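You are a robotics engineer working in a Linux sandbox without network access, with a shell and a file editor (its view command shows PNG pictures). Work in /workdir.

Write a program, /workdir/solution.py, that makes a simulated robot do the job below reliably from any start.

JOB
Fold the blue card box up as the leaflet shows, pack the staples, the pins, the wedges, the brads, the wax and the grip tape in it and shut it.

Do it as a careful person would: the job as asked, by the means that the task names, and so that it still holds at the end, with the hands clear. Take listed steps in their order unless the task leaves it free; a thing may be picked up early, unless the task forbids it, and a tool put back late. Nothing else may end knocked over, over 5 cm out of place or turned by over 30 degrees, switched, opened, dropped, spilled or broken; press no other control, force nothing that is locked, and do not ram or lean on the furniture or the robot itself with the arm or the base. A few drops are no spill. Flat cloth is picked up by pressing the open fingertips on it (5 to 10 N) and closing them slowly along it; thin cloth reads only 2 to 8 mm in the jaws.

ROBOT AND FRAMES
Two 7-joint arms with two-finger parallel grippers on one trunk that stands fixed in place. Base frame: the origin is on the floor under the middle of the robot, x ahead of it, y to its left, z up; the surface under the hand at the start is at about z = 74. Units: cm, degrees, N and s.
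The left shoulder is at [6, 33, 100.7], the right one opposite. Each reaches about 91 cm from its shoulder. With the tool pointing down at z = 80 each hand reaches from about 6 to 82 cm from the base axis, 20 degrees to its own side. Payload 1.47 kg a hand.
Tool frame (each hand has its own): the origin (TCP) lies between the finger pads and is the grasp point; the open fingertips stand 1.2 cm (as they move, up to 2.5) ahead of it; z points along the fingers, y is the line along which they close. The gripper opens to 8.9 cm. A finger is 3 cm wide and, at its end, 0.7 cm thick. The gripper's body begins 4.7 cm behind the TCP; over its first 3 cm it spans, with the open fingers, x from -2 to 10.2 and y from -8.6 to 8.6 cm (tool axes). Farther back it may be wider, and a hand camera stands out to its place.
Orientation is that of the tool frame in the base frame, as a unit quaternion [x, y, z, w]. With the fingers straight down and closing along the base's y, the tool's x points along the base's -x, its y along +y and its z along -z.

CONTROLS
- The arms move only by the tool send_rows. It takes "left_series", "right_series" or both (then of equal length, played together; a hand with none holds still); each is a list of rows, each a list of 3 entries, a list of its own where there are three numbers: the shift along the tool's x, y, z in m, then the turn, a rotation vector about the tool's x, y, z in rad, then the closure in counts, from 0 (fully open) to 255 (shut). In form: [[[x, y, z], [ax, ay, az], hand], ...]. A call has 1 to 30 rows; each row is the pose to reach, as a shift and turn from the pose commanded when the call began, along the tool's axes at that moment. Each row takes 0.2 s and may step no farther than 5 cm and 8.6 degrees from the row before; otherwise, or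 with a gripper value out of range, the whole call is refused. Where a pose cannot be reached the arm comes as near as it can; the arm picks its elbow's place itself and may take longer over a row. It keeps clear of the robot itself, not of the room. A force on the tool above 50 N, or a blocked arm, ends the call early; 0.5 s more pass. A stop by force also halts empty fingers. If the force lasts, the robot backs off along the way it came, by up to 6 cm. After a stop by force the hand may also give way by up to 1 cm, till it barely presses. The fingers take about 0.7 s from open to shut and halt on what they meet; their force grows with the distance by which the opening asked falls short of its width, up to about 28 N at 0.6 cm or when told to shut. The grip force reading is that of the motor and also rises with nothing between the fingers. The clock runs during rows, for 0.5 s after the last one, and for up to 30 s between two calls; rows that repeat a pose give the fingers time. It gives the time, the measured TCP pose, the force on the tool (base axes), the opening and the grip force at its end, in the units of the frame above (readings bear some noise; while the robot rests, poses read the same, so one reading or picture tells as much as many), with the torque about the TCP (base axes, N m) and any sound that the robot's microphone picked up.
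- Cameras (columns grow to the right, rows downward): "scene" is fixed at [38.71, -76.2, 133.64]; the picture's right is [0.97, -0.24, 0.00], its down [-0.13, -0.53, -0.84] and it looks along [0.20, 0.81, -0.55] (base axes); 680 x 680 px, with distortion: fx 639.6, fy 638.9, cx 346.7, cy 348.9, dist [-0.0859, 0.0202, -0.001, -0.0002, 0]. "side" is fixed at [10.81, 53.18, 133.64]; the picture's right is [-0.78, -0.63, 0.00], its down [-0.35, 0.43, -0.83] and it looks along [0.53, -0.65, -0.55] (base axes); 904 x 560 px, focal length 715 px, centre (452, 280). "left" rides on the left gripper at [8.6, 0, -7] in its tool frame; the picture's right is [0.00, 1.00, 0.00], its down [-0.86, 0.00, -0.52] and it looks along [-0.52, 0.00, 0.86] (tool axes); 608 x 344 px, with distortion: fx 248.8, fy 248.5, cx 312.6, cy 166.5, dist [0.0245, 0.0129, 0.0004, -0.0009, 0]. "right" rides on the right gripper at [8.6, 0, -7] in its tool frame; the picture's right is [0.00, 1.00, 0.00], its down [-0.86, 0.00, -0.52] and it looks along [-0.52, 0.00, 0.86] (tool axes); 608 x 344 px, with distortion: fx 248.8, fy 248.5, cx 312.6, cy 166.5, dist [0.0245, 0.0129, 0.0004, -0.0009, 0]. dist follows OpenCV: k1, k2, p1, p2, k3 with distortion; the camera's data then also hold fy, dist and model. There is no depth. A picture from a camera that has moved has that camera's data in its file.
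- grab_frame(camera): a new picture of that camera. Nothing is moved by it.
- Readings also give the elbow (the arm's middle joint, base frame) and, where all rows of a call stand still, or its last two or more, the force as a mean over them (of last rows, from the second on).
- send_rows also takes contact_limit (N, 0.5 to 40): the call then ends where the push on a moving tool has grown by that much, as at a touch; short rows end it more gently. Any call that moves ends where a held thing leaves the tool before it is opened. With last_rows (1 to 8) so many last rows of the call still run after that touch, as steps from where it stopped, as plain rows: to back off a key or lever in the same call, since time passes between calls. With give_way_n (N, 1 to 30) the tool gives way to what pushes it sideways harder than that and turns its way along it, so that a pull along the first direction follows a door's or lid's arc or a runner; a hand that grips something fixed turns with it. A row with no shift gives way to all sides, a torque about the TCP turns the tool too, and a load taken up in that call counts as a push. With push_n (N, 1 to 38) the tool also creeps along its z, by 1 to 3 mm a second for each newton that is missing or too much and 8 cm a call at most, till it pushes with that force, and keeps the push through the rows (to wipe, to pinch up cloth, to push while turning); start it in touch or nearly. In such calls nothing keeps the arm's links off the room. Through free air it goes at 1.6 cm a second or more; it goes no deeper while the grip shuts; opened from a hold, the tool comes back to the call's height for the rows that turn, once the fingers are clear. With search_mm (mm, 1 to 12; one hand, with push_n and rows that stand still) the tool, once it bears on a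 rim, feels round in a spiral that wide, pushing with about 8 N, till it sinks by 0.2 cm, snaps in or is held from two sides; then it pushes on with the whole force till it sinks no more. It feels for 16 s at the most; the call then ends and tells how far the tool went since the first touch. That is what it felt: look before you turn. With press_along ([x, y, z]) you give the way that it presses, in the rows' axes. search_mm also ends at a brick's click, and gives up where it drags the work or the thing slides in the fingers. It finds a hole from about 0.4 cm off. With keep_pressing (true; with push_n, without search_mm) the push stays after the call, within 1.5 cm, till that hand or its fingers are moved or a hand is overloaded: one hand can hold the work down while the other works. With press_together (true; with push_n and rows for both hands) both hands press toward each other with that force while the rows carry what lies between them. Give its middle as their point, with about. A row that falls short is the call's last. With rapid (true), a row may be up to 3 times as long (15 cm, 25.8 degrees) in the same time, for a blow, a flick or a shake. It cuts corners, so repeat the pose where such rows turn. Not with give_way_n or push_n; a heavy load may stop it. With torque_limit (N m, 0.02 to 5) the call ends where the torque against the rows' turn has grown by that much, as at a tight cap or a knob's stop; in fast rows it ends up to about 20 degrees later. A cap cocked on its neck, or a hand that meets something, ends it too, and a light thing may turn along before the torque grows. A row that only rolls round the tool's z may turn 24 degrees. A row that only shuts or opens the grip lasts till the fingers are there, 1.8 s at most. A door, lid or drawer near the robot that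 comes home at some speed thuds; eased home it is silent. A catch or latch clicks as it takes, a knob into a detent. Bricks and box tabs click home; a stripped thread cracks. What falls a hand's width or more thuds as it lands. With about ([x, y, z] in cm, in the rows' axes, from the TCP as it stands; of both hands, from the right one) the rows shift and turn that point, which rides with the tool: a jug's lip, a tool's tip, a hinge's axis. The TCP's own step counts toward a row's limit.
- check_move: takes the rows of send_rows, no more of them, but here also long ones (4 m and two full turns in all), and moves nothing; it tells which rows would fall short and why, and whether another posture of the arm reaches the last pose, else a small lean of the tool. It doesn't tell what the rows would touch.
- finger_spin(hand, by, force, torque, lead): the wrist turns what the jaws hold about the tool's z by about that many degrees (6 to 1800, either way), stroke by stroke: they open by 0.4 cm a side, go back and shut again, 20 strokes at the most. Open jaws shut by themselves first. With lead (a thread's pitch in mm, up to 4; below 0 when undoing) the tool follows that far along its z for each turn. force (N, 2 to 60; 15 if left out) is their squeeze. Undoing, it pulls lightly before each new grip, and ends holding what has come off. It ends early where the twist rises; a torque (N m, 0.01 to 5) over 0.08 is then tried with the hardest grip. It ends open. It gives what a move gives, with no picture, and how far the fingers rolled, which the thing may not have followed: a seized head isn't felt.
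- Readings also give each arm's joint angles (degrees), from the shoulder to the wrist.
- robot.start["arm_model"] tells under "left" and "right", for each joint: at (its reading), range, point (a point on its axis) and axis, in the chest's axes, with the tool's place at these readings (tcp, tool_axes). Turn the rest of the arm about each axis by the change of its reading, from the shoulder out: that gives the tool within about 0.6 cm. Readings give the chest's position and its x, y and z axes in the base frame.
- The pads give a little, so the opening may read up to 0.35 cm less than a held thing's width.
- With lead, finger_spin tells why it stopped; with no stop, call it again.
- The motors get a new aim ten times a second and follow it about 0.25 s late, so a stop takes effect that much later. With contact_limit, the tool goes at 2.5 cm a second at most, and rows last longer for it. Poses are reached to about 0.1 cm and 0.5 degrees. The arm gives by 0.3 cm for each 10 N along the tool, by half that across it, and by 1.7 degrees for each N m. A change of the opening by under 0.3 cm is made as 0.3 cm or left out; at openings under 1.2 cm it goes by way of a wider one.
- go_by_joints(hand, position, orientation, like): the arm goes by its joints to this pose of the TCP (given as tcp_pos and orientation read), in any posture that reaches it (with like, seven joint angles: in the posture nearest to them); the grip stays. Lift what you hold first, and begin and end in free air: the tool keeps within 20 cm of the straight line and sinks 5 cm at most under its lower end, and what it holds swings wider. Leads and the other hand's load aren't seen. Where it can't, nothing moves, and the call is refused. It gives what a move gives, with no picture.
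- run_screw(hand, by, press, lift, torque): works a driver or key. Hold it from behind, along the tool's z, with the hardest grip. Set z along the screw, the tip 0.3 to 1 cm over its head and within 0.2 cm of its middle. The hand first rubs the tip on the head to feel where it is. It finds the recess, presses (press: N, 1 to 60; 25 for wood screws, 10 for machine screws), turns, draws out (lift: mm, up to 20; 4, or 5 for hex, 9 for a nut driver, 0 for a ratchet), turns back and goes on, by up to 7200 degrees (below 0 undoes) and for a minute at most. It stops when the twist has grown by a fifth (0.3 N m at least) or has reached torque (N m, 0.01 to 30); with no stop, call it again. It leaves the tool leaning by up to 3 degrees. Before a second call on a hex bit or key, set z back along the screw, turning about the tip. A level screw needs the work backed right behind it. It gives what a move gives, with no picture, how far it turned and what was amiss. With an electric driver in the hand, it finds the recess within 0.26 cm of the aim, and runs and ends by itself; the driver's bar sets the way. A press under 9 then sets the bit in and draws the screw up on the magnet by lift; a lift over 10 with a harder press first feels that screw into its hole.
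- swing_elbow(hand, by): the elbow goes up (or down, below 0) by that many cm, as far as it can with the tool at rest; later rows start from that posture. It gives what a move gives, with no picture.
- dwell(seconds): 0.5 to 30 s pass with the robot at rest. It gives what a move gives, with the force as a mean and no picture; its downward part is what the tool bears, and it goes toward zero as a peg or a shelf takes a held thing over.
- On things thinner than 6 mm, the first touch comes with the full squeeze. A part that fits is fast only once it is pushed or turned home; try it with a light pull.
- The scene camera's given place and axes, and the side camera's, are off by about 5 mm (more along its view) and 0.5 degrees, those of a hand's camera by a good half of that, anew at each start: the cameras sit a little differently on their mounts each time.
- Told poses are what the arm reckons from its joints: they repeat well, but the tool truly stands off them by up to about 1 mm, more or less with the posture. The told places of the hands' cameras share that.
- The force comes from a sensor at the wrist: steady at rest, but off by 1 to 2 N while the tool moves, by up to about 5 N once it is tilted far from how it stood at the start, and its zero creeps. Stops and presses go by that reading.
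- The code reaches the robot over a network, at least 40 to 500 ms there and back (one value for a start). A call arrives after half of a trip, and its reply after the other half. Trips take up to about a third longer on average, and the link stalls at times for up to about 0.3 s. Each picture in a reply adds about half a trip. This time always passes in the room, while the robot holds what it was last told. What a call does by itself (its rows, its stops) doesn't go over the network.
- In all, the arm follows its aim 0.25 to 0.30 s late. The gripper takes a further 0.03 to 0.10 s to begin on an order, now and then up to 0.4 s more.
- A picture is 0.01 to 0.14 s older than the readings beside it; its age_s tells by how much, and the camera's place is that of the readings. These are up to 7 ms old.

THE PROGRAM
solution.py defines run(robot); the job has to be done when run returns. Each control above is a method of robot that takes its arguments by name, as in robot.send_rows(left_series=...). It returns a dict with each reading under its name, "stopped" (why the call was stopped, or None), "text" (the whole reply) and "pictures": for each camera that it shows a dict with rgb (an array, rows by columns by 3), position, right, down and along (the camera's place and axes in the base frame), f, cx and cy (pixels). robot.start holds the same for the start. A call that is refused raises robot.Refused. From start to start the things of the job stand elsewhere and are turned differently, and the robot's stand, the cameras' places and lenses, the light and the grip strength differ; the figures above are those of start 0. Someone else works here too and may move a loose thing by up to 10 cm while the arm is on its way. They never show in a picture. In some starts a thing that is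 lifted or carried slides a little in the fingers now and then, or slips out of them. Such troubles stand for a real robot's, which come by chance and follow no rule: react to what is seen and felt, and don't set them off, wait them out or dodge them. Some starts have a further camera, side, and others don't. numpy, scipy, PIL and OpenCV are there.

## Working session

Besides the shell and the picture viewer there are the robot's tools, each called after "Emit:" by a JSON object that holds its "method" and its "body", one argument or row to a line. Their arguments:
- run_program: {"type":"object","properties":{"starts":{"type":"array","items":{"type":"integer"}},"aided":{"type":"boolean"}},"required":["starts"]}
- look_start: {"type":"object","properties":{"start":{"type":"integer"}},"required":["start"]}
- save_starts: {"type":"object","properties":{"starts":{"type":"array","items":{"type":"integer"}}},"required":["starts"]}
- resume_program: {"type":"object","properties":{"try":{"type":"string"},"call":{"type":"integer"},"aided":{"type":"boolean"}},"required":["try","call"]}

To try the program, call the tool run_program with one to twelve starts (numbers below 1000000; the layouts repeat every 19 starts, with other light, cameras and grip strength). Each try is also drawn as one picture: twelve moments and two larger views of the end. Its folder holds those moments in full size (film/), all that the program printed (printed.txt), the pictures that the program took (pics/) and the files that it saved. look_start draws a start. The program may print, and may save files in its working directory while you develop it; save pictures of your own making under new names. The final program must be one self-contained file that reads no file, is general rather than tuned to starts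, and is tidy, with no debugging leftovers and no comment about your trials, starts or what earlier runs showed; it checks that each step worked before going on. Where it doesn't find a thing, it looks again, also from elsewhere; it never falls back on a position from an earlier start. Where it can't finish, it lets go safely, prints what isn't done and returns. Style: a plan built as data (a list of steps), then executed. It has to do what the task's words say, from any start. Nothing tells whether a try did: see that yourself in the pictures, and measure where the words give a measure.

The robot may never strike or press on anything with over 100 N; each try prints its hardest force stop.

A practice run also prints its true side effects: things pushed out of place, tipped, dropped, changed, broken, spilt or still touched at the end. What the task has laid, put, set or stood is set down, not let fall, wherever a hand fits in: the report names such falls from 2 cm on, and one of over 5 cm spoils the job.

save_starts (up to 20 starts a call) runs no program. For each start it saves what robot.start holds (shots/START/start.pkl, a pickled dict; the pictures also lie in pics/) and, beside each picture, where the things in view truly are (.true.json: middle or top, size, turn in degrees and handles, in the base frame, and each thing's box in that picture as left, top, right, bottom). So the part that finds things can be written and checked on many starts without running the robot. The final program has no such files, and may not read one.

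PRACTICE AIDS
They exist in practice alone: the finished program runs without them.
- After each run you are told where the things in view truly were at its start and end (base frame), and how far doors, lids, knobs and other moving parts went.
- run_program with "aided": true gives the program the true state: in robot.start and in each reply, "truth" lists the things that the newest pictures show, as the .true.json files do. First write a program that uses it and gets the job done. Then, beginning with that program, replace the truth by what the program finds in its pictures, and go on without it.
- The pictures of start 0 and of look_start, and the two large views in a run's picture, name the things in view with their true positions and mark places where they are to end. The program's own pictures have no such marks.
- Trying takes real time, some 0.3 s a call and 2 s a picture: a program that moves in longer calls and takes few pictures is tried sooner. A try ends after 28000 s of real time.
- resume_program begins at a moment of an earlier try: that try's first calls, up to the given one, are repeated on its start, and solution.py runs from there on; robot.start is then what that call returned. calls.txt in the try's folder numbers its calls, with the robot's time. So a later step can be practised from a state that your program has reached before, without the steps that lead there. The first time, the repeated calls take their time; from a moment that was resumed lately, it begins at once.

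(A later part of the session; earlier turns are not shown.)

```bash
cd /workdir && cat src/a_base.py src/b_rig.py src/c_card.py
```

```text
"""Fold the blue card box as its leaflet shows, pack six things in it and shut it.

Lengths are in cm, angles in degrees, forces in N.  Most places are given in the box's frame:
the origin is on the table under the middle of its floor, u points to the lid, v to the left
and w up.  A side is 1 (left) or -1 (right), for the hands as for the flaps.
"""
import math
import re
from collections import namedtuple

import cv2
import numpy as np
from scipy.ndimage import map_coordinates
from scipy.spatial.transform import Rotation

TABLE = 74.0
LEFT, RIGHT = 1, -1
NAME = {LEFT: 'left', RIGHT: 'right'}
X, Y, Z = np.eye(3)


class Failed(Exception):
    """A step did not go as it should."""


# ---------------------------------------------------------------------------- geometry

def unit(vector):
    return vector / np.linalg.norm(vector, axis=-1, keepdims=True)


def cos_sin(angle):
    return math.cos(math.radians(angle)), math.sin(math.radians(angle))


def rot(axis, angle):
    c, s = cos_sin(angle)
    x, y, z = axis
    return c * np.eye(3) + s * np.array([[0, -z, y], [z, 0, -x], [-y, x, 0]]) + (1 - c) * np.outer(axis, axis)


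def rotvec(matrix):
    return Rotation.from_matrix(matrix).as_rotvec()


def from_rotvec(vector):
    return Rotation.from_rotvec(vector).as_matrix()


def lean(turn, du=0, dv=0):
    """The tool orientation `turn` with the wrist leant toward +u and +v by these angles."""
    return rot(Y, du) @ rot(X, -dv) @ turn


# The tool pointing down, named after where its camera stands.
NEAR = np.diag([-1.0, 1.0, -1.0])
FAR = rot(Z, 180) @ NEAR
OUT = {side: rot(Z, -90 * side) @ NEAR for side in NAME}


def swing_and_yaw(turn):
    """Splits a tool orientation into a lean (rotation vector) and a yaw from NEAR."""
    axis = np.cross(-Z, turn[:, 2])
    size = np.linalg.norm(axis)
    swing = axis * math.atan2(size, -turn[2, 2]) / max(size, 1e-9)
    upright = from_rotvec(swing).T @ turn @ NEAR
    return swing, math.degrees(math.atan2(upright[1, 0], upright[0, 0]))


# ---------------------------------------------------------------------------- the arms

# A pose to pass through.  `at` is a point of the fingertips: on the gripping face of `finger`
# (+1 or -1 along the tool's y; 0 is between the two), `edge` cm across it along the tool's x.
Key = namedtuple('Key', 'at turn width finger edge', defaults=(0.0, 0, 0.0))

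WIDTHS = (0, 0.6, 1.2, 1.87, 2.6, 3.69, 4.68, 5.8, 6.81, 7.88, 8.89)
COUNTS = (255, 238, 220, 200, 180, 150, 120, 90, 60, 30, 0)


def fingertip(width, finger=0, edge=0.0):
    """A fingertip point in the tool's frame; the fingers move forward as they close."""
    return np.array([edge, finger * width / 2, math.sqrt(5.5 ** 2 - (width / 2 - 0.9) ** 2) - 3.0])


class Arms:
    """Moves the two hands along keys given in a frame that lies on the table."""

    def __init__(self, robot):
        self.robot = robot
        self.reply, self.sounds = robot.start, ''
        self.origin, self.axes = np.array([45.0, 0.0, TABLE]), np.eye(3)
        self.aim = {side: (*self.pose(side), self.width(side)) for side in NAME}
        self.shoulder = {side: np.array(robot.start['chest position']) + [6, 33 * side, 0] for side in NAME}

    def read(self, side, what):
        return np.array(self.reply[f'{NAME[side]}_{what}'], float)

    def pose(self, side):
        return self.read(side, 'tcp_pos'), Rotation.from_quat(self.read(side, 'orientation')).as_matrix()

    def width(self, side):
        return float(self.read(side, 'gripper_width'))

    def force(self, side):
        steady = f'{NAME[side]}_mean force' in self.reply
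        return self.read(side, 'mean force' if steady else 'contact_force') @ self.axes

    def local(self, point):
        return (point - self.origin) @ self.axes

    def tip(self, side, finger=0, edge=0.0):
        """Where the fingertips are measured to be."""
        place, turn = self.pose(side)
        return self.local(place + turn @ fingertip(self.width(side), finger, edge))

    def key(self, side, finger=0, edge=0.0):
        """The key that the hand was last told."""
        place, turn, width = self.aim[side]
        return Key(self.local(place + turn @ fingertip(width, finger, edge)), self.axes.T @ turn, width, finger, edge)

    def tool(self, key):
        turn = self.axes @ key.turn
        return self.origin + self.axes @ key.at - turn @ fingertip(*key[2:]), turn, key.width

    def spare_reach(self, side, key):
        """How far the arm is from being stretched at this key."""
        place, turn, _ = self.tool(key)
        x, y, z = (self.shoulder[side] - place) @ turn
        return 64.9 - math.hypot(math.hypot(x, y) - 7.6, z + 24.7)

    def bearing(self, side, key):
        """The direction from the shoulder to the wrist at this key."""
        place, turn, _ = self.tool(key)
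        x, y, _ = place - 24.7 * turn[:, 2] - self.shoulder[side]
        return math.degrees(math.atan2(y, x))

    def wrist_roll(self, side, key):
        """The last joint's angle at this key, roughly; it ends near 175 either way."""
        return (swing_and_yaw(self.axes @ key.turn)[1] - self.bearing(side, key)) % 360 - 180

    def ease(self, side, key):
        """How far the arm is at this key from being stretched, doubled up or twisted to its end, in cm or so."""
        spare = self.spare_reach(side, key)
        return min(spare, (54 - spare) / 3, (195 - abs(self.wrist_roll(side, key))) / 5)

    def share_out(self, first, second):
        """The hand for the keys that `first` gives for a side, while the other hand takes those of `second`."""
        return max(NAME, key=lambda s: min(self.ease(side, key) for side, keys in ((s, first), (-s, second)) for key in keys(side)))

    def leg(self, side, start, end, step, turn):
        """Tool poses from one key to the next; a wide turn goes the way that the wrist can."""
        (swing0, yaw0), (swing1, yaw1) = swing_and_yaw(start.turn), swing_and_yaw(end.turn)
        roll = (yaw1 - yaw0 + 180) % 360 - 180
        if abs(roll) > 20:
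            roll += 360 * round((self.wrist_roll(side, end) - self.wrist_roll(side, start) - roll) / 360)

        def between(t):
            return self.tool(end._replace(
                at=start.at + t * (np.array(end.at) - start.at), width=start.width + t * (end.width - start.width),
                turn=from_rotvec(swing0 + t * (swing1 - swing0)) @ rot(Z, yaw0 + t * roll) @ NEAR))

        (place0, turn0, _), (place1, turn1, _) = between(0.45), between(0.55)
        way = max(np.linalg.norm(end.at - start.at), 10 * np.linalg.norm(place1 - place0))
        count = math.ceil(max(1, way / step, 10 * math.degrees(np.linalg.norm(rotvec(turn0.T @ turn1))) / turn))
        return [between((k + 1) / count) for k in range(count)]

    def move(self, goals, step=1.0, turn=7.5, rest=0, **limits):
        """Takes each hand of `goals` through its keys, `step` cm a row at most, then rests some rows."""
        paths = {}
        for side, keys in goals.items():
            paths[side], (place, turned, width) = [], self.aim[side]
            for key in [keys] if isinstance(keys, Key) else keys:
                if self.spare_reach(side, key) < 0.5:
                    raise Failed(f'the {NAME[side]} arm does not reach far enough')
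                at = self.local(place + turned @ fingertip(width, key.finger, key.edge))
                paths[side] += self.leg(side, Key(at, self.axes.T @ turned, width, *key[3:]), key, step, turn)
                place, turned, width = paths[side][-1]
        length = max(map(len, paths.values())) + rest
        return self.play({side: path + path[-1:] * (length - len(path)) for side, path in paths.items()}, limits)

    def travel(self, goals, rest=0):
        self.move(goals, step=3.5, rest=rest)

    def play(self, paths, limits):
        """Sends the paths as rows.  Tells whether a touch ended them early."""
        done, length = 0, len(next(iter(paths.values())))
        while done < length:
            series = {}
            for side, path in paths.items():
                place, turn, _ = self.aim[side]
                series[f'{NAME[side]}_series'] = [
                    [((p - place) @ turn / 100).tolist(), rotvec(turn.T @ r).tolist(), round(np.interp(w, WIDTHS, COUNTS))]
                    for p, r, w in path[done:done + 30]]
            self.reply = self.robot.send_rows(**series, **limits)
            self.sounds += str(self.reply.get('heard', ''))
            stop = self.reply['stopped'] or next((key for key in self.reply if 'out of reach' in key), '')
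            if not stop:
                done = min(done + 30, length)
                self.aim.update({side: path[done - 1] for side, path in paths.items()})
                continue
            row = re.search(r'row (\d+)', stop)
            done += int(row.group(1)) - 1 if row else 0
            wanted = dict(self.aim)
            wanted.update({side: path[done] for side, path in paths.items()})
            for side in NAME if 'measured one' in stop else paths:
                self.aim[side] = (*self.pose(side), wanted[side][2])
            if 'left the tool' in stop:
                self.move({side: Key(self.local(p + r @ fingertip(w)), self.axes.T @ r, w) for side, (p, r, w) in wanted.items()})
                done += 1
            elif limits and self.reply['stopped'] and 'measured one' not in stop:
                return True
            else:
                raise Failed(stop)
        return False

    def shift(self, side, by, **how):
        key = self.key(side)
        return self.move({side: key._replace(at=key.at + by)}, **how)

    def press(self, side, force, reach, way=-Z):
        """Moves a hand that way, `reach` cm at most, until it pushes with `force`.  Tells whether it does."""
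        free = self.force(side)
        while True:
            missing = force - (free - self.force(side)) @ way
            if missing < 0.15 * force or reach < 0.02:
                return missing < 0.5 * force
            by = min(reach, max(0.15, missing / 26))
            self.shift(side, by * way, step=0.3, rest=3)
            reach -= by

    def grip(self, side, width, rest=4):
        """Sets the opening with the fingertips kept in place, and returns what it then reads."""
        self.move({side: self.key(side)._replace(width=width)}, step=0.5, rest=rest)
        return self.width(side)

    def wound(self, side):
        """Whether the upper arm's joints have crept far round against each other."""
        first, _, third, *_ = self.read(side, 'joint angles')
        return abs(first + side * self.bearing(side, self.key(side)) - third) > 130

    def unwind(self, side, key):
        """Goes to a key in free air, if it can by the joints, which brings the elbow up again."""
        place, turn, width = self.tool(key._replace(width=self.aim[side][2]))
        posture = [-side * self.bearing(side, key), 0, 0, 125, 0, 50, side * self.wrist_roll(side, key)]
        while True:
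            try:
                self.reply = self.robot.go_by_joints(hand=NAME[side], position=place.tolist(), like=posture,
                                                     orientation=Rotation.from_matrix(turn).as_quat().tolist())
            except self.robot.Refused:
                return self.travel({side: key})
            stop = self.reply['stopped']
            self.aim[side] = (*self.pose(side), width) if stop else (place, turn, width)
            if not stop:
                return
            if 'left the tool' not in stop:
                raise Failed(stop)


# ---------------------------------------------------------------------------- pictures

class View:
    """One picture.  `mount` corrects its camera's place (cm) and turn (degrees), in the camera's axes."""

    def __init__(self, picture, camera):
        self.camera, self.picture = camera, picture
        self.rgb = np.asarray(picture['rgb'], np.float32)
        red, _, blue = np.moveaxis(self.rgb, 2, 0)
        self.blueness = blue - red
        self.dark = self.rgb.max(2) < 62
        is_blue = self.blueness > 0.18 * (blue + red) + 6
        self.evidence = np.where(is_blue, 1, np.where(self.dark, 0, -1)).astype(np.float32)
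        self.remount(np.zeros(6))

    def remount(self, mount):
        axes = np.array([self.picture[name] for name in ('right', 'down', 'along')]).T
        self.eye = self.picture['position'] + axes @ mount[:3]
        self.axes = axes @ from_rotvec(np.radians(mount[3:]))

    def project(self, points):
        """Pixels of points of the base frame; those behind the camera come to lie far outside."""
        x, y, z = np.moveaxis((points - self.eye) @ self.axes, -1, 0)
        x, y = x / np.maximum(z, 0.5), y / np.maximum(z, 0.5)
        k1, k2, p1, p2, _ = self.picture.get('dist', np.zeros(5))
        r2 = np.minimum(x * x + y * y, 2.5)
        gain = 1 + r2 * (k1 + r2 * k2) + 2 * np.clip(p1 * y + p2 * x, -0.01, 0.01)
        return np.stack([self.picture['cx'] + self.picture['f'] * (x * gain + p2 * r2),
                         self.picture['cy'] + self.picture.get('fy', self.picture['f']) * (y * gain + p1 * r2)], -1)

    def cover(self, outlines):
        mask = np.zeros(self.dark.shape, np.uint8)
        for outline in outlines:
            cv2.fillPoly(mask, [np.round(outline * 8).astype(np.int32)], 1, shift=3)
        return mask


def sample(image, pixels, outside=0.0):
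    """The picture's values at these pixels, interpolated."""
    return map_coordinates(image, [pixels[..., 1], pixels[..., 0]], np.float32, order=1, cval=outside)


# ---------------------------------------------------------------------------- the card

def both_sides(*corners):
    return [*corners, *((u, -v) for u, v in reversed(corners))]


# The flat blank: each panel's parent, a point and the axis of its crease, and its outline.
PANELS = {
    'floor': (None, (0, 0), Y, both_sides((-6.9, 8.65), (6.9, 8.65))),
    'front wall': ('floor', (-6.9, 0), Y, both_sides((-11.7, 8.6), (-6.9, 8.6))),
    'wall top': ('front wall', (-11.7, 0), Y, both_sides((-12.33, 8.3), (-11.7, 8.3))),
    'inner wall': ('wall top', (-12.33, 0), Y, both_sides(
        (-16.8, 2.9), (-17.15, 2.9), (-17.15, 6.4), (-16.8, 6.4), (-16.8, 8.05), (-12.33, 8.05))),
    'back wall': ('floor', (6.9, 0), -Y, both_sides((6.9, 8.6), (11.7, 8.6))),
    'lid': ('back wall', (11.7, 0), -Y, both_sides((11.7, 8.15), (24.45, 8.15))),
    'tuck': ('lid', (24.45, 0), -Y, both_sides((24.45, 7.6), (28.3, 6.5))),
}
for _side, _name in NAME.items():
    for _part, _parent, _crease, _axis, _outline in (
            ('side', 'floor', (0, 8.65), X * _side, [(-6.6, 8.65), (-6.6, 13.35), (6.6, 13.35), (6.6, 8.65)]),
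            ('front ear', f'{_name} side', (-6.6, 0), Y,
             [(-6.6, 8.9), (-12.45, 8.9), (-12.45, 12.1), (-10.5, 13.15), (-6.6, 13.15)]),
            ('back ear', f'{_name} side', (6.6, 0), -Y,
             [(6.6, 8.9), (12.05, 8.9), (12.05, 12.1), (10.1, 13.15), (6.6, 13.15)]),
            ('wing', 'lid', (0, 8.15), X * _side,
             [(12.4, 8.15), (12.8, 9.5), (14.3, 10.95), (16.7, 12.1), (22.2, 12.1), (23.7, 8.15)])):
        PANELS[f'{_name} {_part}'] = (_parent, np.multiply(_crease, (1, _side)), _axis, np.multiply(_outline, (1, _side)))
CREASES = list(PANELS)[1:]


def along_outline(corners, step=0.6):
    """Points along an outline, each followed by one a little farther on."""
    corners, points = np.array(corners, float), []
    for start, end in zip(corners, np.roll(corners, -1, 0)):
        for t in np.linspace(0, 1, math.ceil(np.linalg.norm(end - start) / step), endpoint=False):
            points += [start + t * (end - start), start + t * (end - start) + 0.1 * unit(end - start)]
    return np.pad(points, ((0, 0), (0, 1)))


RIMS = {name: along_outline(panel[3]) for name, panel in PANELS.items()}


def panel_frames(state):
    """The turn and shift that take each panel from the flat blank to the base frame."""
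    frames = {'floor': (rot(Z, state['yaw']), np.array([state['x'], state['y'], TABLE + 0.15]))}
    for name in CREASES:
        parent, crease, axis, _ = PANELS[name]
        (turn, shift), fold, pivot = frames[parent], rot(axis, state[name]), np.array([*crease, 0.0])
        frames[name] = (turn @ fold, shift + turn @ (pivot - fold @ pivot))
    return frames


def outlines(frames, view):
    """The pixels of the panels' rims, on the faces that the camera sees."""
    faces = [RIMS[name] @ turn.T + shift + turn[:, 2] * math.copysign(0.15, (view.eye - shift) @ turn[:, 2])
             for name, (turn, shift) in frames.items()]
    return np.split(view.project(np.vstack(faces)), np.cumsum([len(face) for face in faces[:-1]]))


def find_edges(frames, view, reach):
    """Pairs points of the model's silhouette with the blue's edge, at most `reach` pixels across.

    Returns their numbers, their outward directions, the edge's pixels and how many were sought.
    """
    rims = outlines(frames, view)
    mask, pixels = view.cover(rims), np.vstack(rims)
    at, normal = pixels[::2], unit((pixels[1::2] - pixels[::2]) @ [[0, 1], [-1, 0]] + 1e-9)
    normal *= np.where(sample(mask, at + 3 * normal) > 0.5, -1, 1)[:, None]
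    inner, close, outer = (sample(mask, at + k * normal, 0.5) for k in (-3, 1.7, 6))
    hidden = sample(view.evidence, at - 4 * normal) == 0
    numbers = np.flatnonzero((inner > 0.9) & (close < 0.4) & (outer < 0.1) & ~hidden)
    at, normal, steps = at[numbers], normal[numbers], np.arange(-reach, reach + 0.1, 0.25)

    def line(image, shift):
        return sample(image, at[:, None] + (steps + shift)[:, None] * normal[:, None])

    drop = line(view.blueness, -1.2) - line(view.blueness, 1.2)
    drop *= (line(view.evidence, -2.5) > 0.5) & (line(view.evidence, 5) < -0.5)
    best = np.argmax(drop * (1 - 0.3 * (steps / reach) ** 2), 1)
    found = (drop[np.arange(len(best)), best] > 15) & (np.abs(steps[best]) < reach)
    return 2 * numbers[found], normal[found], (at + steps[best][:, None] * normal)[found], len(numbers)


class Card:
    """Where the box is and how far each crease is folded, as the pictures show it."""

    def __init__(self):
        self.state = {'x': 45.0, 'y': 0.0, 'yaw': 0.0, **dict.fromkeys(CREASES, 0.0)}
        self.mounts = {camera: np.zeros(6) for camera in (*NAME.values(), 'scene')}
        self.locked = ()

    def search(self, views, span, swing):
        """Tries places all round the present one, and keeps the one that lies most on blue."""
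        frames = panel_frames({**self.state, 'x': 0, 'y': 0, 'yaw': 0})
        points = np.vstack([(0.75 * RIMS[name] + 0.25 * RIMS[name].mean(0))[::14] @ turn.T + shift
                            for name, (turn, shift) in frames.items()])
        steps = np.arange(-span, span + 0.1, 1.2)
        places = np.array([[self.state['x'] + x, self.state['y'] + y, 0] for x in steps for y in steps])
        yaws = self.state['yaw'] + np.arange(-swing, swing + 0.1, 5)
        scores = np.array([sum(sample(view.evidence, view.project(places[:, None] + points @ rot(Z, yaw).T)).sum(1)
                               for view in views) for yaw in yaws])
        i, j = np.unravel_index(scores.argmax(), scores.shape)
        self.state.update(x=places[j, 0], y=places[j, 1], yaw=yaws[i])

    def agreement(self, views, changes):
        frames = panel_frames({**self.state, **changes})
        return sum(cv2.sumElems(view.evidence * view.cover(outlines(frames, view)))[0] for view in views)

    def scan(self, views, likely):
        """Gives creases the angles whose silhouette agrees best, starting from the `likely` and the present ones."""
        guesses = [dict(likely), {crease: self.state[crease] for crease in likely}]
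        for guess in guesses:
            for crease, start in list(guess.items()):
                guess[crease] = max(range(0, 121, 6), key=lambda angle: (
                    self.agreement(views, {**guess, crease: angle}) - 2 * abs(angle - start)))
        self.state.update(max(guesses, key=lambda guess: (
            self.agreement(views, guess) - 2 * sum(abs(guess[crease] - likely[crease]) for crease in likely))))

    def loose(self):
        """The creases that have been folded and may still swing."""
        return [name for name in CREASES if self.state[name] > 3 and name not in self.locked]

    def fit(self, views, loose=(), calibrate=False):
        """Fits the place, the `loose` creases and maybe the cameras' mounts to the blue's edges.

        Returns the share of the silhouette that then lies on such an edge.
        """
        names = ['x', 'y', 'yaw', *loose]
        start = np.array([*(self.state[name] for name in names), *np.concatenate(list(self.mounts.values()))])
        slack = np.array([3, 3, 10] + [12] * len(loose) + [0.2, 0.2, 0.5, 0.2, 0.2, 0.2] * 2 + [0.5] * 6)
        free = len(start) if calibrate else len(names)

        def apply(values):
            self.state.update(zip(names, values))
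            self.mounts = dict(zip(self.mounts, values[len(names):].reshape(-1, 6)))
            for view in views:
                view.remount(self.mounts[view.camera])
            return panel_frames(self.state)

        def misses(values):
            frames = apply(values)
            return np.concatenate([((np.vstack(outlines(frames, view))[numbers] - edge) * normal).sum(1)
                                   for view, (numbers, normal, edge, _) in zip(views, pairs)])

        values = start.copy()
        for reach in (16, 12, 8, 6, 4, 3):
            frames = apply(values)
            pairs = [find_edges(frames, view, reach) for view in views]
            miss = misses(values)
            slope = np.array([(misses(values + 0.01 * d) - miss) / 0.01 for d in np.eye(len(start))[:free]]).T
            change, hold = np.zeros(free), 4 / slack[:free] ** 2
            for _ in range(8):
                weighted = slope.T / (1 + ((miss + slope @ change) / (reach / 4)) ** 2) ** 2
                change = -np.linalg.solve(weighted @ slope + np.diag(hold), weighted @ miss + hold * (values - start)[:free])
            values[:free] += change
        return np.sum(np.abs(misses(values)) < 1.8) / max(40, sum(pair[3] for pair in pairs))
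```

```bash
cd /workdir && cat src/d_things.py src/e_job.py
```

```text
# ---------------------------------------------------------------------------- the six things

HEIGHT = 1.8
DISC = np.array([cos_sin(angle) for angle in range(0, 360, 15)])
BORDER = DISC / np.abs(DISC / (2.1, 1.4)).max(1, keepdims=True)

# Each thing shows as a `patch` of some `size`.  Along its `ring` it has a `tint`: how much redder and
# bluer than the table it is there.  The fingers grip it by its `width` and set it down at its `slot`.
Thing = namedtuple('Thing', 'patch size ring tint width slot')
THINGS = {
    'staples': Thing('white', (4.0, 2.25), BORDER, (0.55, 0.15), 3.2, (3.0, 5.1)),
    'pins': Thing('white', (4.8, 3.35), BORDER, (-0.15, 0.24), 3.2, (3.0, -5.1)),
    'wedges': Thing('white', (3.85, 2.15), BORDER, (0.0, -0.48), 3.2, (-2.4, 5.1)),
    'brads': Thing('white', (4.15, 2.5), BORDER, (-0.42, 0.03), 3.2, (-2.4, -5.1)),
    'wax': Thing('orange', (3.1, 3.1), DISC * 1.1, (0.24, -0.3), 4.0, (3.0, 0.0)),
    'grip tape': Thing('black', (4.2, 4.1), DISC * 1.7, (-0.1, 0.22), 4.0, (-2.4, 0.0)),
}
Sighting = namedtuple('Sighting', 'doubt at yaw')


def tints(view):
    """How much redder, bluer and brighter than the table's wood each pixel is, as logarithms."""
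    red, green, blue = np.moveaxis(np.log(cv2.GaussianBlur(view.rgb, (0, 0), 0.7) + 10), 2, 0)
    wood = (np.abs(red - green - 0.22) < 0.16) & (np.abs(green - blue - 0.33) < 0.2) & ~view.dark
    return [value - np.median(value[wood] if wood.any() else value) for value in (red - green, blue - green, green)]


def on_level(view, pixels, height):
    """The points at this height over the table that the pixels show."""
    lens = view.picture
    matrix = np.array([[lens['f'], 0, lens['cx']], [0, lens['f'], lens['cy']], [0, 0, 1]])
    flat = cv2.undistortPoints(np.asarray(pixels, float).reshape(-1, 1, 2), matrix, lens.get('dist'))[:, 0]
    rays = np.pad(flat, ((0, 0), (0, 1)), constant_values=1) @ view.axes.T
    return view.eye + rays * (TABLE + height - view.eye[2]) / np.minimum(rays[:, 2:], -0.05)


def patches(view, mask, height):
    """The middle, size and direction of each whole patch of a mask, taken to lie at this height."""
    mask = cv2.morphologyEx(mask.astype(np.uint8), cv2.MORPH_CLOSE, np.ones((3, 3), np.uint8))
    mask = cv2.morphologyEx(mask, cv2.MORPH_OPEN, np.ones((3, 3), np.uint8))
    for contour in cv2.findContours(mask, cv2.RETR_LIST, cv2.CHAIN_APPROX_SIMPLE)[0]:
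        whole = np.all((contour > 1) & (contour < np.array(mask.shape[::-1]) - 2))
        if whole and cv2.contourArea(contour, oriented=True) < -40:
            middle, size, yaw = cv2.minAreaRect(on_level(view, contour, height)[:, :2].astype(np.float32))
            yield middle, np.sort(size)[::-1], yaw + 90 * (size[0] < size[1])


def sightings(view, level=0.0):
    """The places where a picture may show each thing, if that stands `level` cm over the table."""
    red, blue, bright = tints(view)
    grey = (np.abs(blue - 0.27) < 0.18) & (np.abs(red + 0.16) < 0.21)
    masks = {'white': grey & (bright > 0),
             'orange': (red - blue > 0.14) & (red > -0.02) & (blue < -0.07) & (bright > -0.4),
             'black': (bright < -0.5) & (blue > 0) & (red > -0.33)}

    def doubt(thing, top, size, yaw):
        def along(image, ring):
            return sample(image, view.project(top + np.pad(ring, ((0, 0), (0, 1))) @ rot(Z, yaw).T))

        doubts = [*(size - thing.size) / 0.9,
                  *(np.median([along(red, thing.ring), along(blue, thing.ring)], 1) - thing.tint) / 0.4,
                  2.5 * along(grey & (bright > -0.7), 4 * DISC).mean()]
        if thing.patch == 'orange':  # A tin has no hole.
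            doubts.append(3 * min(0, along(bright, 0.3 * DISC).mean() - along(bright, thing.ring).mean()))
        if thing.patch == 'black':  # A roll's side draws its patch out, and its core is as brown as the table.
            slant = np.linalg.norm((top - view.eye)[:2]) / (view.eye - top)[2]
            doubts[0] -= np.clip(doubts[0], 0, 2 * slant)
            doubts.append(6 * max(0, np.median(along(blue, 0.8 * DISC))))
        return np.linalg.norm(doubts)

    found = {name: [] for name in THINGS}
    for patch, mask in masks.items():
        for middle, size, yaw in patches(view, mask, level + HEIGHT * (0.6 if patch == 'black' else 1)):
            top = np.array([*middle, TABLE + level + HEIGHT])
            least, name = min((doubt(thing, top, size, yaw), name) for name, thing in THINGS.items() if thing.patch == patch)
            if least < 1.4:
                found[name].append(Sighting(least, top, yaw))
    return found


# ---------------------------------------------------------------------------- looking and holding

LOCKED_FRONT = ('left side', 'right side', 'left front ear', 'right front ear', 'front wall', 'wall top', 'inner wall')


def watching(side, out=14):
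    """Where a hand waits, with its camera on the box."""
    return Key([3, out * side, 17], lean(OUT[side], dv=12 * side))


def raised(key, w):
    return key._replace(at=[*key.at[:2], w])


def on_front_wall(side, w, width, tilt=0):
    """Fingers astride the front wall; `tilt` tips the box up about that wall's foot."""
    c, s = cos_sin(tilt)
    return Key([-7.05 + 0.45 * c - w * s, 3.5 * side, 0.45 * s + w * c], lean(OUT[side], du=-tilt), width)


def on_lid_edge(side, width, angle=90):
    """Fingers astride the top of the lid, which stands at this angle to the table."""
    swing = rot(Y, 90 - angle)
    return Key([6.9, 0, 0.15] + swing @ [0, 4.8 * side, 16.25], swing @ lean(OUT[side], dv=30 * side), width)


class Job:
    """What the steps share: the arms, what has been seen and what is being held."""

    def __init__(self, robot):
        self.robot, self.arms, self.card = robot, Arms(robot), Card()
        self.things = {name: [] for name in THINGS}  # Sightings, the likeliest first.
        self.packed = []
        self.lid_hand = None  # The hand that holds the lid upright.
        self.way_back = None  # The hand that carries a thing, and the keys that set it down again.

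    def view(self, camera):
        view = View(self.robot.grab_frame(camera=camera)['pictures'][camera], camera)
        view.remount(self.card.mounts[camera])
        return view

    def views(self, sides=NAME):
        return [self.view(camera) for camera in (*(NAME[side] for side in sides), 'scene')]

    def settle(self):
        """Lays the arms' frame on the box as last seen, and tells how far that moved it."""
        state, arms = self.card.state, self.arms
        corner = arms.origin + arms.axes @ (10 * X)
        before, arms.origin, arms.axes = arms.origin, np.array([state['x'], state['y'], TABLE]), rot(Z, state['yaw'])
        return max(np.linalg.norm(arms.origin - before), np.linalg.norm(arms.origin + arms.axes @ (10 * X) - corner))

    def look(self, likely):
        """Stands the free hands back and measures the box; the creases in `likely` may have any angle."""
        card, free = self.card, [side for side in NAME if side != self.lid_hand]
        for attempt in range(4):
            posts = {side: raised(watching(side, 14 + 3 * (attempt // 2)), 17 + 6 * (attempt // 2)) for side in free}
            self.arms.travel({side: [post._replace(turn=self.arms.key(side).turn), post] for side, post in posts.items()}, rest=2)
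            for side, post in posts.items():
                if self.arms.wound(side):
                    aloft = post._replace(at=[0, 22 * side, 38])
                    self.arms.travel({side: aloft})
                    self.robot.swing_elbow(hand=NAME[side], by=30)
                    self.arms.unwind(side, aloft)
                    self.arms.travel({side: post}, rest=2)
            views, before = self.views(free), dict(card.state)
            for span in (0, 13):
                card.state = {**before, **likely}
                if span:
                    card.search(views, span, 40)
                card.fit(views, [name for name in card.loose() if name not in likely])
                card.state.update({crease: before[crease] for crease in likely})
                card.scan(views, likely)
                if card.fit(views, card.loose()) > 0.55:
                    if self.lid_hand or self.settle() < 2.5:
                        return views
                    break
            else:
                card.state = before
        raise Failed('the box cannot be made out')

    def check(self, folds):
        """Looks whether creases are as `folds` says: their likely angle, and the least and most that will do."""
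        self.look({crease: likely for crease, (likely, _, _) in folds.items()})
        for crease, (_, least, most) in folds.items():
            if not least <= self.card.state[crease] <= most:
                raise Failed(f'the {crease} is at {self.card.state[crease]:.0f} degrees')

    def glance(self, sides=NAME):
        """Makes sure from where the hands are that the box is still where they are going."""
        before = dict(self.card.state)
        views = self.views(sides)
        clear = self.card.fit(views) > 0.22
        moved = max(abs(self.card.state[name] - before[name]) / limit for name, limit in (('x', 0.5), ('y', 0.5), ('yaw', 2)))
        self.card.state = before
        if moved > 1 or not clear:
            raise Failed('the box has been moved')
        return views

    def approach(self, keys):
        """Brings the hands over the box one by one, and down to keys just short of it."""
        for side, key in keys.items():
            self.arms.unwind(side, raised(key, 14))
        if self.arms.move(keys, step=2, rest=3, contact_limit=8):
            raise Failed('something is in the way')
        self.glance()

    def hold_down(self, side, force):
        """Presses the box on the table, and returns a function that lets the frame follow that hand."""
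        arms = self.arms
        if not arms.press(side, force, 3.2):
            raise Failed('the box is not under the hand')
        offset = arms.origin - arms.pose(side)[0]

        def follow():
            arms.origin = np.array([*(arms.pose(side)[0] + offset)[:2], TABLE])
        return follow

    def peel(self, side, way, edge, angle, follow):
        """Lifts a flat flap by friction: a fingertip pushes that way against its edge and swings up with it.

        `edge` gives the finger's key for an angle and a distance from the crease.
        """
        arms, free = self.arms, self.arms.force(side)
        if not arms.press(side, 4, 1.15):
            # The table ends here, so the finger keeps level with it by itself.
            arms.shift(side, 0.38 * Z, rest=2)
        if not arms.press(side, 16, 2.6, way):
            raise Failed('the edge of the card is not felt')
        follow()
        crease = edge(0, 0)
        radius = (crease.at - arms.key(side, crease.finger).at) @ way
        arms.move({side: [edge(turned, radius + turned / 300) for turned in range(5, angle + 1, 5)]}, rest=2)
        if np.linalg.norm(arms.force(side) - free) < 4:
            raise Failed('the card has slipped off the finger')

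    def push(self, side, keys):
        """Bends card along these keys, which should not take much force."""
        if self.arms.move({side: keys}, step=0.5, rest=3, contact_limit=18):
            raise Failed('the card does not give')

    def pinch(self, side, key, thickness):
        """Closes the fingers on card of this thickness."""
        self.arms.move({side: key}, step=1.5)
        if abs(self.arms.grip(side, 0) - thickness) > 0.25 + 0.1 * thickness:
            raise Failed('the fingers have not closed on the card')

    def lift_off(self, *sides):
        """Opens what is shut on card and takes the hands straight up."""
        for side in sides:
            if self.arms.aim[side][2] < 0.5 and self.arms.width(side) > 0.2:
                self.arms.grip(side, 4, rest=3)
        keys = {side: self.arms.key(side) for side in sides}
        self.arms.move({side: [raised(key, key.at[2] + 2), raised(key, max(12, key.at[2] + 2))] for side, key in keys.items()}, step=2)

    def set_back(self):
        """Sets down what is being carried, where it came from."""
        if self.way_back:
            (side, keys), self.way_back = self.way_back, None
            self.arms.move({side: [raised(self.arms.key(side), keys[0].at[2]), *keys[:-1]]}, step=2)
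            self.arms.move({side: keys[-1]}, step=0.4, rest=1, contact_limit=5)
            self.arms.grip(side, self.arms.aim[side][2] + 1.2)

    def lower_lid(self):
        """Let go of upright, the lid would spring back and shove the light tray away."""
        if self.lid_hand:
            side, self.lid_hand = self.lid_hand, None
            self.card.state.update({'back wall': 43, 'lid': 0})
            if self.arms.aim[side][2] < 0.5 and np.linalg.norm(self.arms.key(side).at - on_lid_edge(side, 0).at) < 1:
                self.arms.move({side: [on_lid_edge(side, 0, angle) for angle in range(85, 54, -5)]})

    def draw_out(self, side):
        """Opens a hand that is shut on card, and draws it out of the work along its fingers."""
        arms = self.arms
        if arms.aim[side][2] < 0.5 and arms.width(side) > 0.2:
            arms.grip(side, 4, rest=3)
        key = arms.key(side)
        if key.at[2] < 11 or abs(key.at[1]) < 13 and key.at[2] < 18.5:
            key = key._replace(at=key.at - 7 * key.turn[:, 2])
            height = next((w for w in (19, 15) if arms.spare_reach(side, raised(key, w)) > 1), 11.5)
            arms.move({side: [key, raised(key, max(key.at[2], height))]}, step=1.5)

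    def let_go(self):
        """Frees both hands as far as that can be done; one may have to wait for the other."""
        high, low = sorted(NAME, key=lambda side: -self.arms.tip(side)[2])
        for action, *details in ((self.set_back,), (self.draw_out, -(self.lid_hand or -high)), (self.lower_lid,),
                                 (self.draw_out, low), (self.draw_out, high)):
            try:
                action(*details)
            except (Failed, self.robot.Refused) as trouble:
                print(f'Trouble in letting go: {trouble}')

    def note_things(self, views):
        """Keeps what the hands' pictures show of the things that are not yet packed."""
        seen = [(view, sightings(view)) for view in views if view.camera != 'scene']
        for name in THINGS:
            places = [(place.doubt + np.linalg.norm(place.at - view.eye) / 100, place) for view, found in seen
                      for place in found[name] if np.linalg.norm(place.at - self.arms.origin) < 50]
            if places:
                self.things[name] = [place for _, place in sorted(places, key=lambda pair: pair[0])]

    def room(self, points):
        """How far these points on the table are from the nearest of the things."""
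        places = [self.arms.local(found[0].at)[:2] for found in self.things.values() if found]
        return min((np.linalg.norm(place - point) - 2.5 for place in places for point in points), default=99)
```

```bash
cd /workdir && cat src/f_fold.py
```

```text
# ---------------------------------------------------------------------------- folding

def find_blank(job):
    """Finds the flat blank and the things, and learns from it how the cameras sit on their mounts."""
    arms, card = job.arms, job.card
    sets = [[View(picture, camera) for camera, picture in job.robot.start['pictures'].items() if camera in card.mounts]]
    for side in sorted(NAME, key=lambda side: side * arms.tip(side)[1]):
        arms.unwind(side, Key([-3, 24 * side, 28], FAR))
    for u, v in ((1, 0), (-8, 10), (6, -10)):
        arms.travel({side: Key([u, v + 14 * side, 30], lean(FAR, du=-31)) for side in NAME}, rest=2)
        sets.append(job.views())
        card.search(sets[-1], 20, 60)
        if card.fit(sets[-1]) > 0.25:
            break
    else:
        raise Failed('the blank is not to be seen')
    job.settle()
    for keys in ({side: Key([0, 15 * side, 19], lean(FAR, du=-25)) for side in NAME}, {side: watching(side) for side in NAME}):
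        arms.travel(keys, rest=2)
        sets.append(job.views())
    card.search(sets[-1], 13, 40)
    card.fit(sets[-1])
    now, still = dict(card.state), []
    for views in sets:
        if card.fit(views) > 0.25 and math.hypot(card.state['x'] - now['x'], card.state['y'] - now['y']) < 1.5:
            still += views
        card.state = dict(now)
    if min(card.fit(still, calibrate=True) for _ in range(2)) < 0.5:
        raise Failed('the blank cannot be made out')
    job.settle()
    job.note_things(still)


def fold_side(job, s):
    """One hand holds the floor down; the other peels the side up by its edge, then bends it far over."""
    arms, upright, slanted = job.arms, lean(FAR, dv=6 * s), lean(FAR, dv=30 * s)
    u = max(np.arange(-4, 4.1, 0.5), key=lambda u: min(1, job.room([(u - 1.5, 15 * s), (u + 1.5, 15 * s), (u, 16 * s)])) - 0.01 * abs(u))
    flat = job.card.state[f'{NAME[s]} side'] < 10

    def finger(v, w, turn=slanted):
        return Key([u, v * s, w], turn, 5, -s)

    def edge(angle, radius):
        c, si = cos_sin(angle)
        return finger(8.65 + radius * c, 0.05 + radius * si, upright)

    def face(angle):
        c, si = cos_sin(angle)
        return finger(8.65 + 3.5 * c + 0.15 * si, 0.2 + 3.5 * si - 0.15 * c)

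    job.approach({s: finger(13.9, 0.8, upright if flat else slanted), -s: Key([u, s, 1.5], lean(FAR, dv=-35 * s))})
    free = arms.force(s)
    follow = job.hold_down(-s, 28)
    if flat:
        job.peel(s, -s * Y, edge, 45, follow)
        arms.move({s: [edge(40, 5), edge(25, 5.5)]}, step=0.6, rest=1)
        follow()
    job.push(s, [finger(14, 0.45), finger(12.6, 0.7), finger(11.3, 1.6), *map(face, range(50, 136, 5))])
    # The ears now come down on the flat card; pushed much harder, they would be bent backward.
    for angle in range(138, 154, 3):
        arms.move({s: face(angle)}, rest=3)
        if np.linalg.norm(arms.force(s) - free) > 8:
            break
    job.robot.dwell(seconds=15)
    arms.move({s: [*map(face, (120, 100, 80, 60)), finger(13, 4), finger(13, 8)]})
    job.lift_off(s, -s)


def fold_ear(job, s, end):
    """Pushes the ear at the front (-1) or back (1) end round and pinches it against its side."""
    arms = job.arms
    gap = 3.05 if end < 0 else 2.35

    def fingers(u, inner, outer, w=1.1):
        return Key([end * u, inner * s, w], FAR, outer - inner, s)

    if end < 0:
        job.approach({s: fingers(12.4, 11.5, 13, 2.3), -s: Key([9.3, -3 * s, 1.3], FAR, 6)})
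        job.hold_down(-s, 20)
    else:
        job.approach({s: fingers(12.4, 11.5, 13, 2.3), -s: on_front_wall(-s, 6.5, 4)})
        job.pinch(-s, on_front_wall(-s, 1.5, 4), 0.95)
    arms.move({s: [fingers(12.4, 9.9, 11.5, 1.6), fingers(11.9, 7.5, 11), fingers(10.3, 5.9, 10.5), fingers(8.1, 4.8, 10.5),
                   fingers(6.5, 4.7, 10.3), fingers(5, 4.7, 9.2), fingers(2.2, 4.9, 8.9)]}, step=0.6, rest=1)
    arms.move({s: fingers(2.2, 8.85 - gap, 8.85)}, step=0.5, rest=8)
    arms.move({s: [fingers(3, 4.5, 10), fingers(4.5, 2, 10), fingers(4.5, 2, 10, 3)]}, step=0.7)
    job.lift_off(s)
    arms.travel({s: raised(fingers(4.5, 12, 14), 14)})
    job.lift_off(-s)


def across(side, u, w, slant, width, finger, out=0):
    """The near (-1) or the far (1) finger of a hand that closes along u and leans toward the robot."""
    return Key([u, out * side, w], lean(OUT[-side], du=-slant), width, -finger * side)


def floor_holder(side):
    return Key([5, 0.5 * side, 1.7], lean(FAR, du=12, dv=20 * side))


def wall_folder(job):
    return job.arms.share_out(lambda side: [across(side, -15, 7, 45, 4, 1)], lambda side: [floor_holder(side)])


def fold_front_wall(job):
    """Curls the inner wall up by its edge, which lets a finger under it to push the wall up."""
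    arms, s = job.arms, wall_folder(job)

    def edge(angle, radius):
        c, si = cos_sin(angle)
        return across(s, -11.75 - radius * c, 0.05 + radius * si, 6, 7, -1)

    def under(u, w):
        return across(s, u, w, 35, 5, -1)

    def face(angle, radius=3.6):
        c, si = cos_sin(angle)
        return under(-6.9 - radius * c - 0.15 * si, 0.15 + radius * si - 0.15 * c)

    job.approach({s: raised(edge(0, 5.7), 0.8), -s: floor_holder(-s)})
    follow = job.hold_down(-s, 28)
    job.peel(s, X, edge, 75, follow)
    arms.move({s: [edge(62, 5.2), edge(45, 5.6), edge(28, 6.2), under(-17.8, 0.5)]}, step=0.6, rest=1)
    follow()
    job.push(s, [under(-12.3, 0.5), under(-11.5, 0.9), face(25, 4.2), face(40, 3.8), *map(face, range(55, 96, 10))])
    arms.move({s: [face(70), face(45), under(-12, 2.5), under(-15, 4), under(-16, 10)]})
    job.lift_off(s, -s)


def fold_inner_wall(job):
    """Rolls the inner wall over the ears and holds it upright while the other hand presses its tabs home."""
    arms, s = job.arms, wall_folder(job)

    def finger(u, w, slant=45, width=5.4):
        return across(s, u, w, slant, width, 1, 4.6)

    def rolled(angle):
        """The far finger is on the inner wall at this angle to the table, and the near one backs the front wall."""
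        (c, si), slant = cos_sin(angle), np.interp(angle, (-85, -55, 0, 45), (0, 18, 25, 45))
        return finger(-6.3 + 3.4 * c, 5.1 + 3.4 * si, slant, (0.9 + 3.4 * c) / cos_sin(slant)[0])

    def presser(u, v, w):
        return Key([u, -v * s, w], lean(OUT[-s], dv=-35 * s), 0, 0, 1.5)

    job.approach({s: finger(-15, 6.3), -s: floor_holder(-s)})
    follow = job.hold_down(-s, 20)
    job.push(s, [finger(-11, 6.3), finger(-8, 6.8), finger(-5.8, 7.3)])
    for angles in ((45, 30, 15, 0), (-15, -30, -45), (-60, -75, -85)):
        follow()
        arms.move({s: [*map(rolled, angles)]}, step=0.4, rest=2)
    arms.move({s: across(s, -6.6, 1.7, 0, 1.2, 0, 4.6)}, rest=2)
    arms.grip(s, 0)
    job.lift_off(-s)
    arms.travel({-s: [presser(2, 8, 11), presser(-6.45, 8, 9), presser(-6.45, 7.2, 6)]}, rest=3)
    arms.sounds = ''
    if not arms.press(-s, 26, 2.5):
        raise Failed('the front wall is not under the fingers')
    arms.press(s, 28, 1.3)
    arms.press(-s, 10, 0.8)
    if 'click' not in arms.sounds:
        arms.grip(s, 1.3)
        arms.move({s: raised(arms.key(s), 2.3)}, rest=2)
        arms.grip(s, 0)
        arms.press(s, 36, 1.9)
    arms.move({-s: presser(-6.45, 7.2, 6), s: raised(arms.key(s), arms.tip(s)[2])}, step=0.5, rest=1)
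    arms.grip(s, 4)
    arms.travel({-s: presser(-4, 14, 14)})
    job.lift_off(s)


def behind_lid(angle, up, v, behind, tilt=0):
    """A point behind the straight back wall and lid at this angle to the table, `up` cm from their crease."""
    (c, s), (ct, st) = cos_sin(angle), cos_sin(tilt)
    return np.array([-7.05 + 13.95 * ct - 0.15 * st + (up + 4.8) * c + behind * s, v,
                     13.95 * st + 0.15 * ct + (up + 4.8) * s - behind * c])


def raise_lid(job, s):
    """The other hand tips the box up by its front, so that hand s gets under the lid and swings it up."""
    arms, state = job.arms, job.card.state
    rest, tilt = state['back wall'], 18 if state['back wall'] < 18 else 0
    v = s * (6.2 + 3.95 * max(0, cos_sin(state[f'{NAME[s]} wing'])[0]))

    def finger(angle, behind, slant, width, tilt=0, v=v):
        return Key(behind_lid(angle, 6.5, v, behind, tilt), lean(OUT[s], dv=slant * s), width, s, -1.5)

    job.approach({-s: on_front_wall(-s, 6.5, 4)})
    job.pinch(-s, on_front_wall(-s, 1.5, 4), 0.95)
    start = finger(rest + tilt, 3.3, 40, 7, tilt)
    arms.travel({-s: [on_front_wall(-s, 1.5, 0, t) for t in np.linspace(0, tilt, 7)],
                 s: [watching(s, 17), start._replace(at=[start.at[0], 17 * s, 14])]})
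    arms.move({s: [start._replace(at=start.at + [0, 4.5 * s, 0]), start]}, rest=1)
    shares = np.linspace(0, 1, 12)
    arms.move({-s: [on_front_wall(-s, 1.5, 0, tilt * (1 - t)) for t in shares],
               s: [finger(50 * t + (rest + tilt) * (1 - t), 2.5 - 1.3 * t, 40 + 10 * t, 7, tilt * (1 - t)) for t in shares]}, step=3, rest=1)
    arms.move({s: [finger(50 + 47 * t, 1.2 - 1.05 * t, 50, 7 - 2.2 * t) for t in shares]}, rest=8)
    arms.move({s: [Key([7, v - 0.65 * s, 14.5], lean(OUT[s], dv=40 * s), 4.8, s, -1.5),
                   Key([7, 7.5 * s, 17], lean(OUT[s], dv=30 * s), 4.8, s, -1.5),
                   Key([7, 4.8 * s, 16.4], lean(OUT[s], dv=30 * s), 4.8, s)]}, rest=1)
    arms.move({s: on_lid_edge(s, 0)._replace(finger=s)}, step=0.3, rest=6)
    job.pinch(s, on_lid_edge(s, 0), 0.4)
    job.lid_hand = s
    job.lift_off(-s)


def leave_lid(job, s):
    job.arms.grip(s, 4, rest=3)
    job.arms.move({s: [on_lid_edge(s, 4)._replace(at=at) for at in ([6.9, 9 * s, 23.5], [6.9, 15 * s, 22])]}, step=2)


def hold_lid(job, s):
    """Sees to it that hand s is the one that holds the lid upright."""
    if job.lid_hand is None:
        raise_lid(job, s)
    elif job.lid_hand != s:
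        job.arms.travel({s: [on_lid_edge(s, 4)._replace(at=at) for at in ([6.9, 15 * s, 22], [6.9, 9 * s, 23.5])]})
        job.pinch(s, on_lid_edge(s, 4), 0.4)
        job.lid_hand = s
        leave_lid(job, -s)


def fold_back_wall(job):
    hold_lid(job, job.lid_hand or job.arms.share_out(
        lambda side: [Key([18, 10 * side, 2], lean(OUT[side], dv=40 * side))], lambda side: [on_front_wall(side, 1.5, 0, 18)]))


def fold_wing(job, s):
    """Sweeps a wing in and pinches it against the lid, which the other hand holds."""
    arms = job.arms
    hold_lid(job, -s)
    turn = lean(OUT[s], dv=60 * s)

    def finger(u, v, width, w=12.45):
        return Key([u, v * s, w], turn, width, -s, -1.5)

    def swept(angle):
        c, si = cos_sin(angle)
        radius, behind = np.interp(angle, (80, 110), (3, 3.5)), 0.7 * abs(c) - 0.45
        return finger(6.9 - radius * si + behind * c, 8.15 + radius * c + behind * si, 0)

    arms.travel({s: [finger(4, 16, 0, 17.5), finger(10, 15, 0), finger(10, 11.15, 0)]})
    arms.move({s: [*map(swept, range(0, 136, 9))]}, step=0.5, rest=2)
    arms.move({s: [*map(swept, (110, 90, 70)), finger(4, 11.5, 0), finger(4.1, 11.5, 3.6)]}, rest=3)
    arms.move({s: [finger(4.1, 7.5, 3.6), finger(4.2, 6.5, 3.1), finger(4.4, 4.3, 2.7), finger(5.55, 4.3, 1.5)]}, step=0.4, rest=8)
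    arms.move({s: [finger(3.5, 4.3, 4), finger(1.5, 5.5, 6.5)]}, step=0.6, rest=1)
    arms.move({s: finger(1.5, 14, 6.5, 16.5)}, step=2)


def fold_wings(job):
    """Folds the wing beside the free hand, then the other one."""
    first = -(job.lid_hand or LEFT)
    for s in (first, -first):
        wing = f'{NAME[s]} wing'
        if job.card.state[wing] < 70:
            fold_wing(job, s)
            job.check({wing: (91, 70, 180)})


def fold_tuck(job):
    """Takes the tuck in the fingers and turns it over while the lid sinks back."""
    arms = job.arms

    def on_tuck(angle, fold, width=0, out=1.5, finger=0, side=None):
        swing, side = rot(Y, 90 - angle - fold), side or s
        return Key(behind_lid(angle, 12.75, 0, 0) + swing @ [0, 3.5 * side, out], swing @ lean(OUT[side], dv=30 * side), width, finger)

    s = arms.share_out(lambda side: [on_tuck(36, 105, side=side)], lambda side: [on_front_wall(side, 1.5, 0)])
    hold_lid(job, s)
    arms.travel({-s: [on_front_wall(-s, 16, 4)._replace(at=[-6.6, -10 * s, 16]), on_front_wall(-s, 7, 4)]})
    job.pinch(-s, on_front_wall(-s, 1.5, 4), 0.95)
    arms.move({s: [on_lid_edge(s, 1.8)._replace(finger=s), on_tuck(90, 0, 1.8, finger=s)]}, step=0.5, rest=1)
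    arms.move({s: on_tuck(90, 0)}, step=0.4, rest=4)
    job.pinch(s, on_tuck(90, 0), 0.4)
    arms.move({s: [on_tuck(90 - 54 * t, 105 * t) for t in np.linspace(0, 1, 16)]}, rest=2)
    arms.move({s: [on_tuck(36 + 10 * t, 105 - 45 * t) for t in np.linspace(0, 1, 6)]}, rest=1)
    arms.grip(s, 4, rest=3)
    job.lid_hand = None
    away = on_tuck(46, 60, 4, 7)
    arms.move({s: [away, away._replace(at=[12, 17 * s, 22])]}, step=1.5)
    job.lift_off(-s)
```

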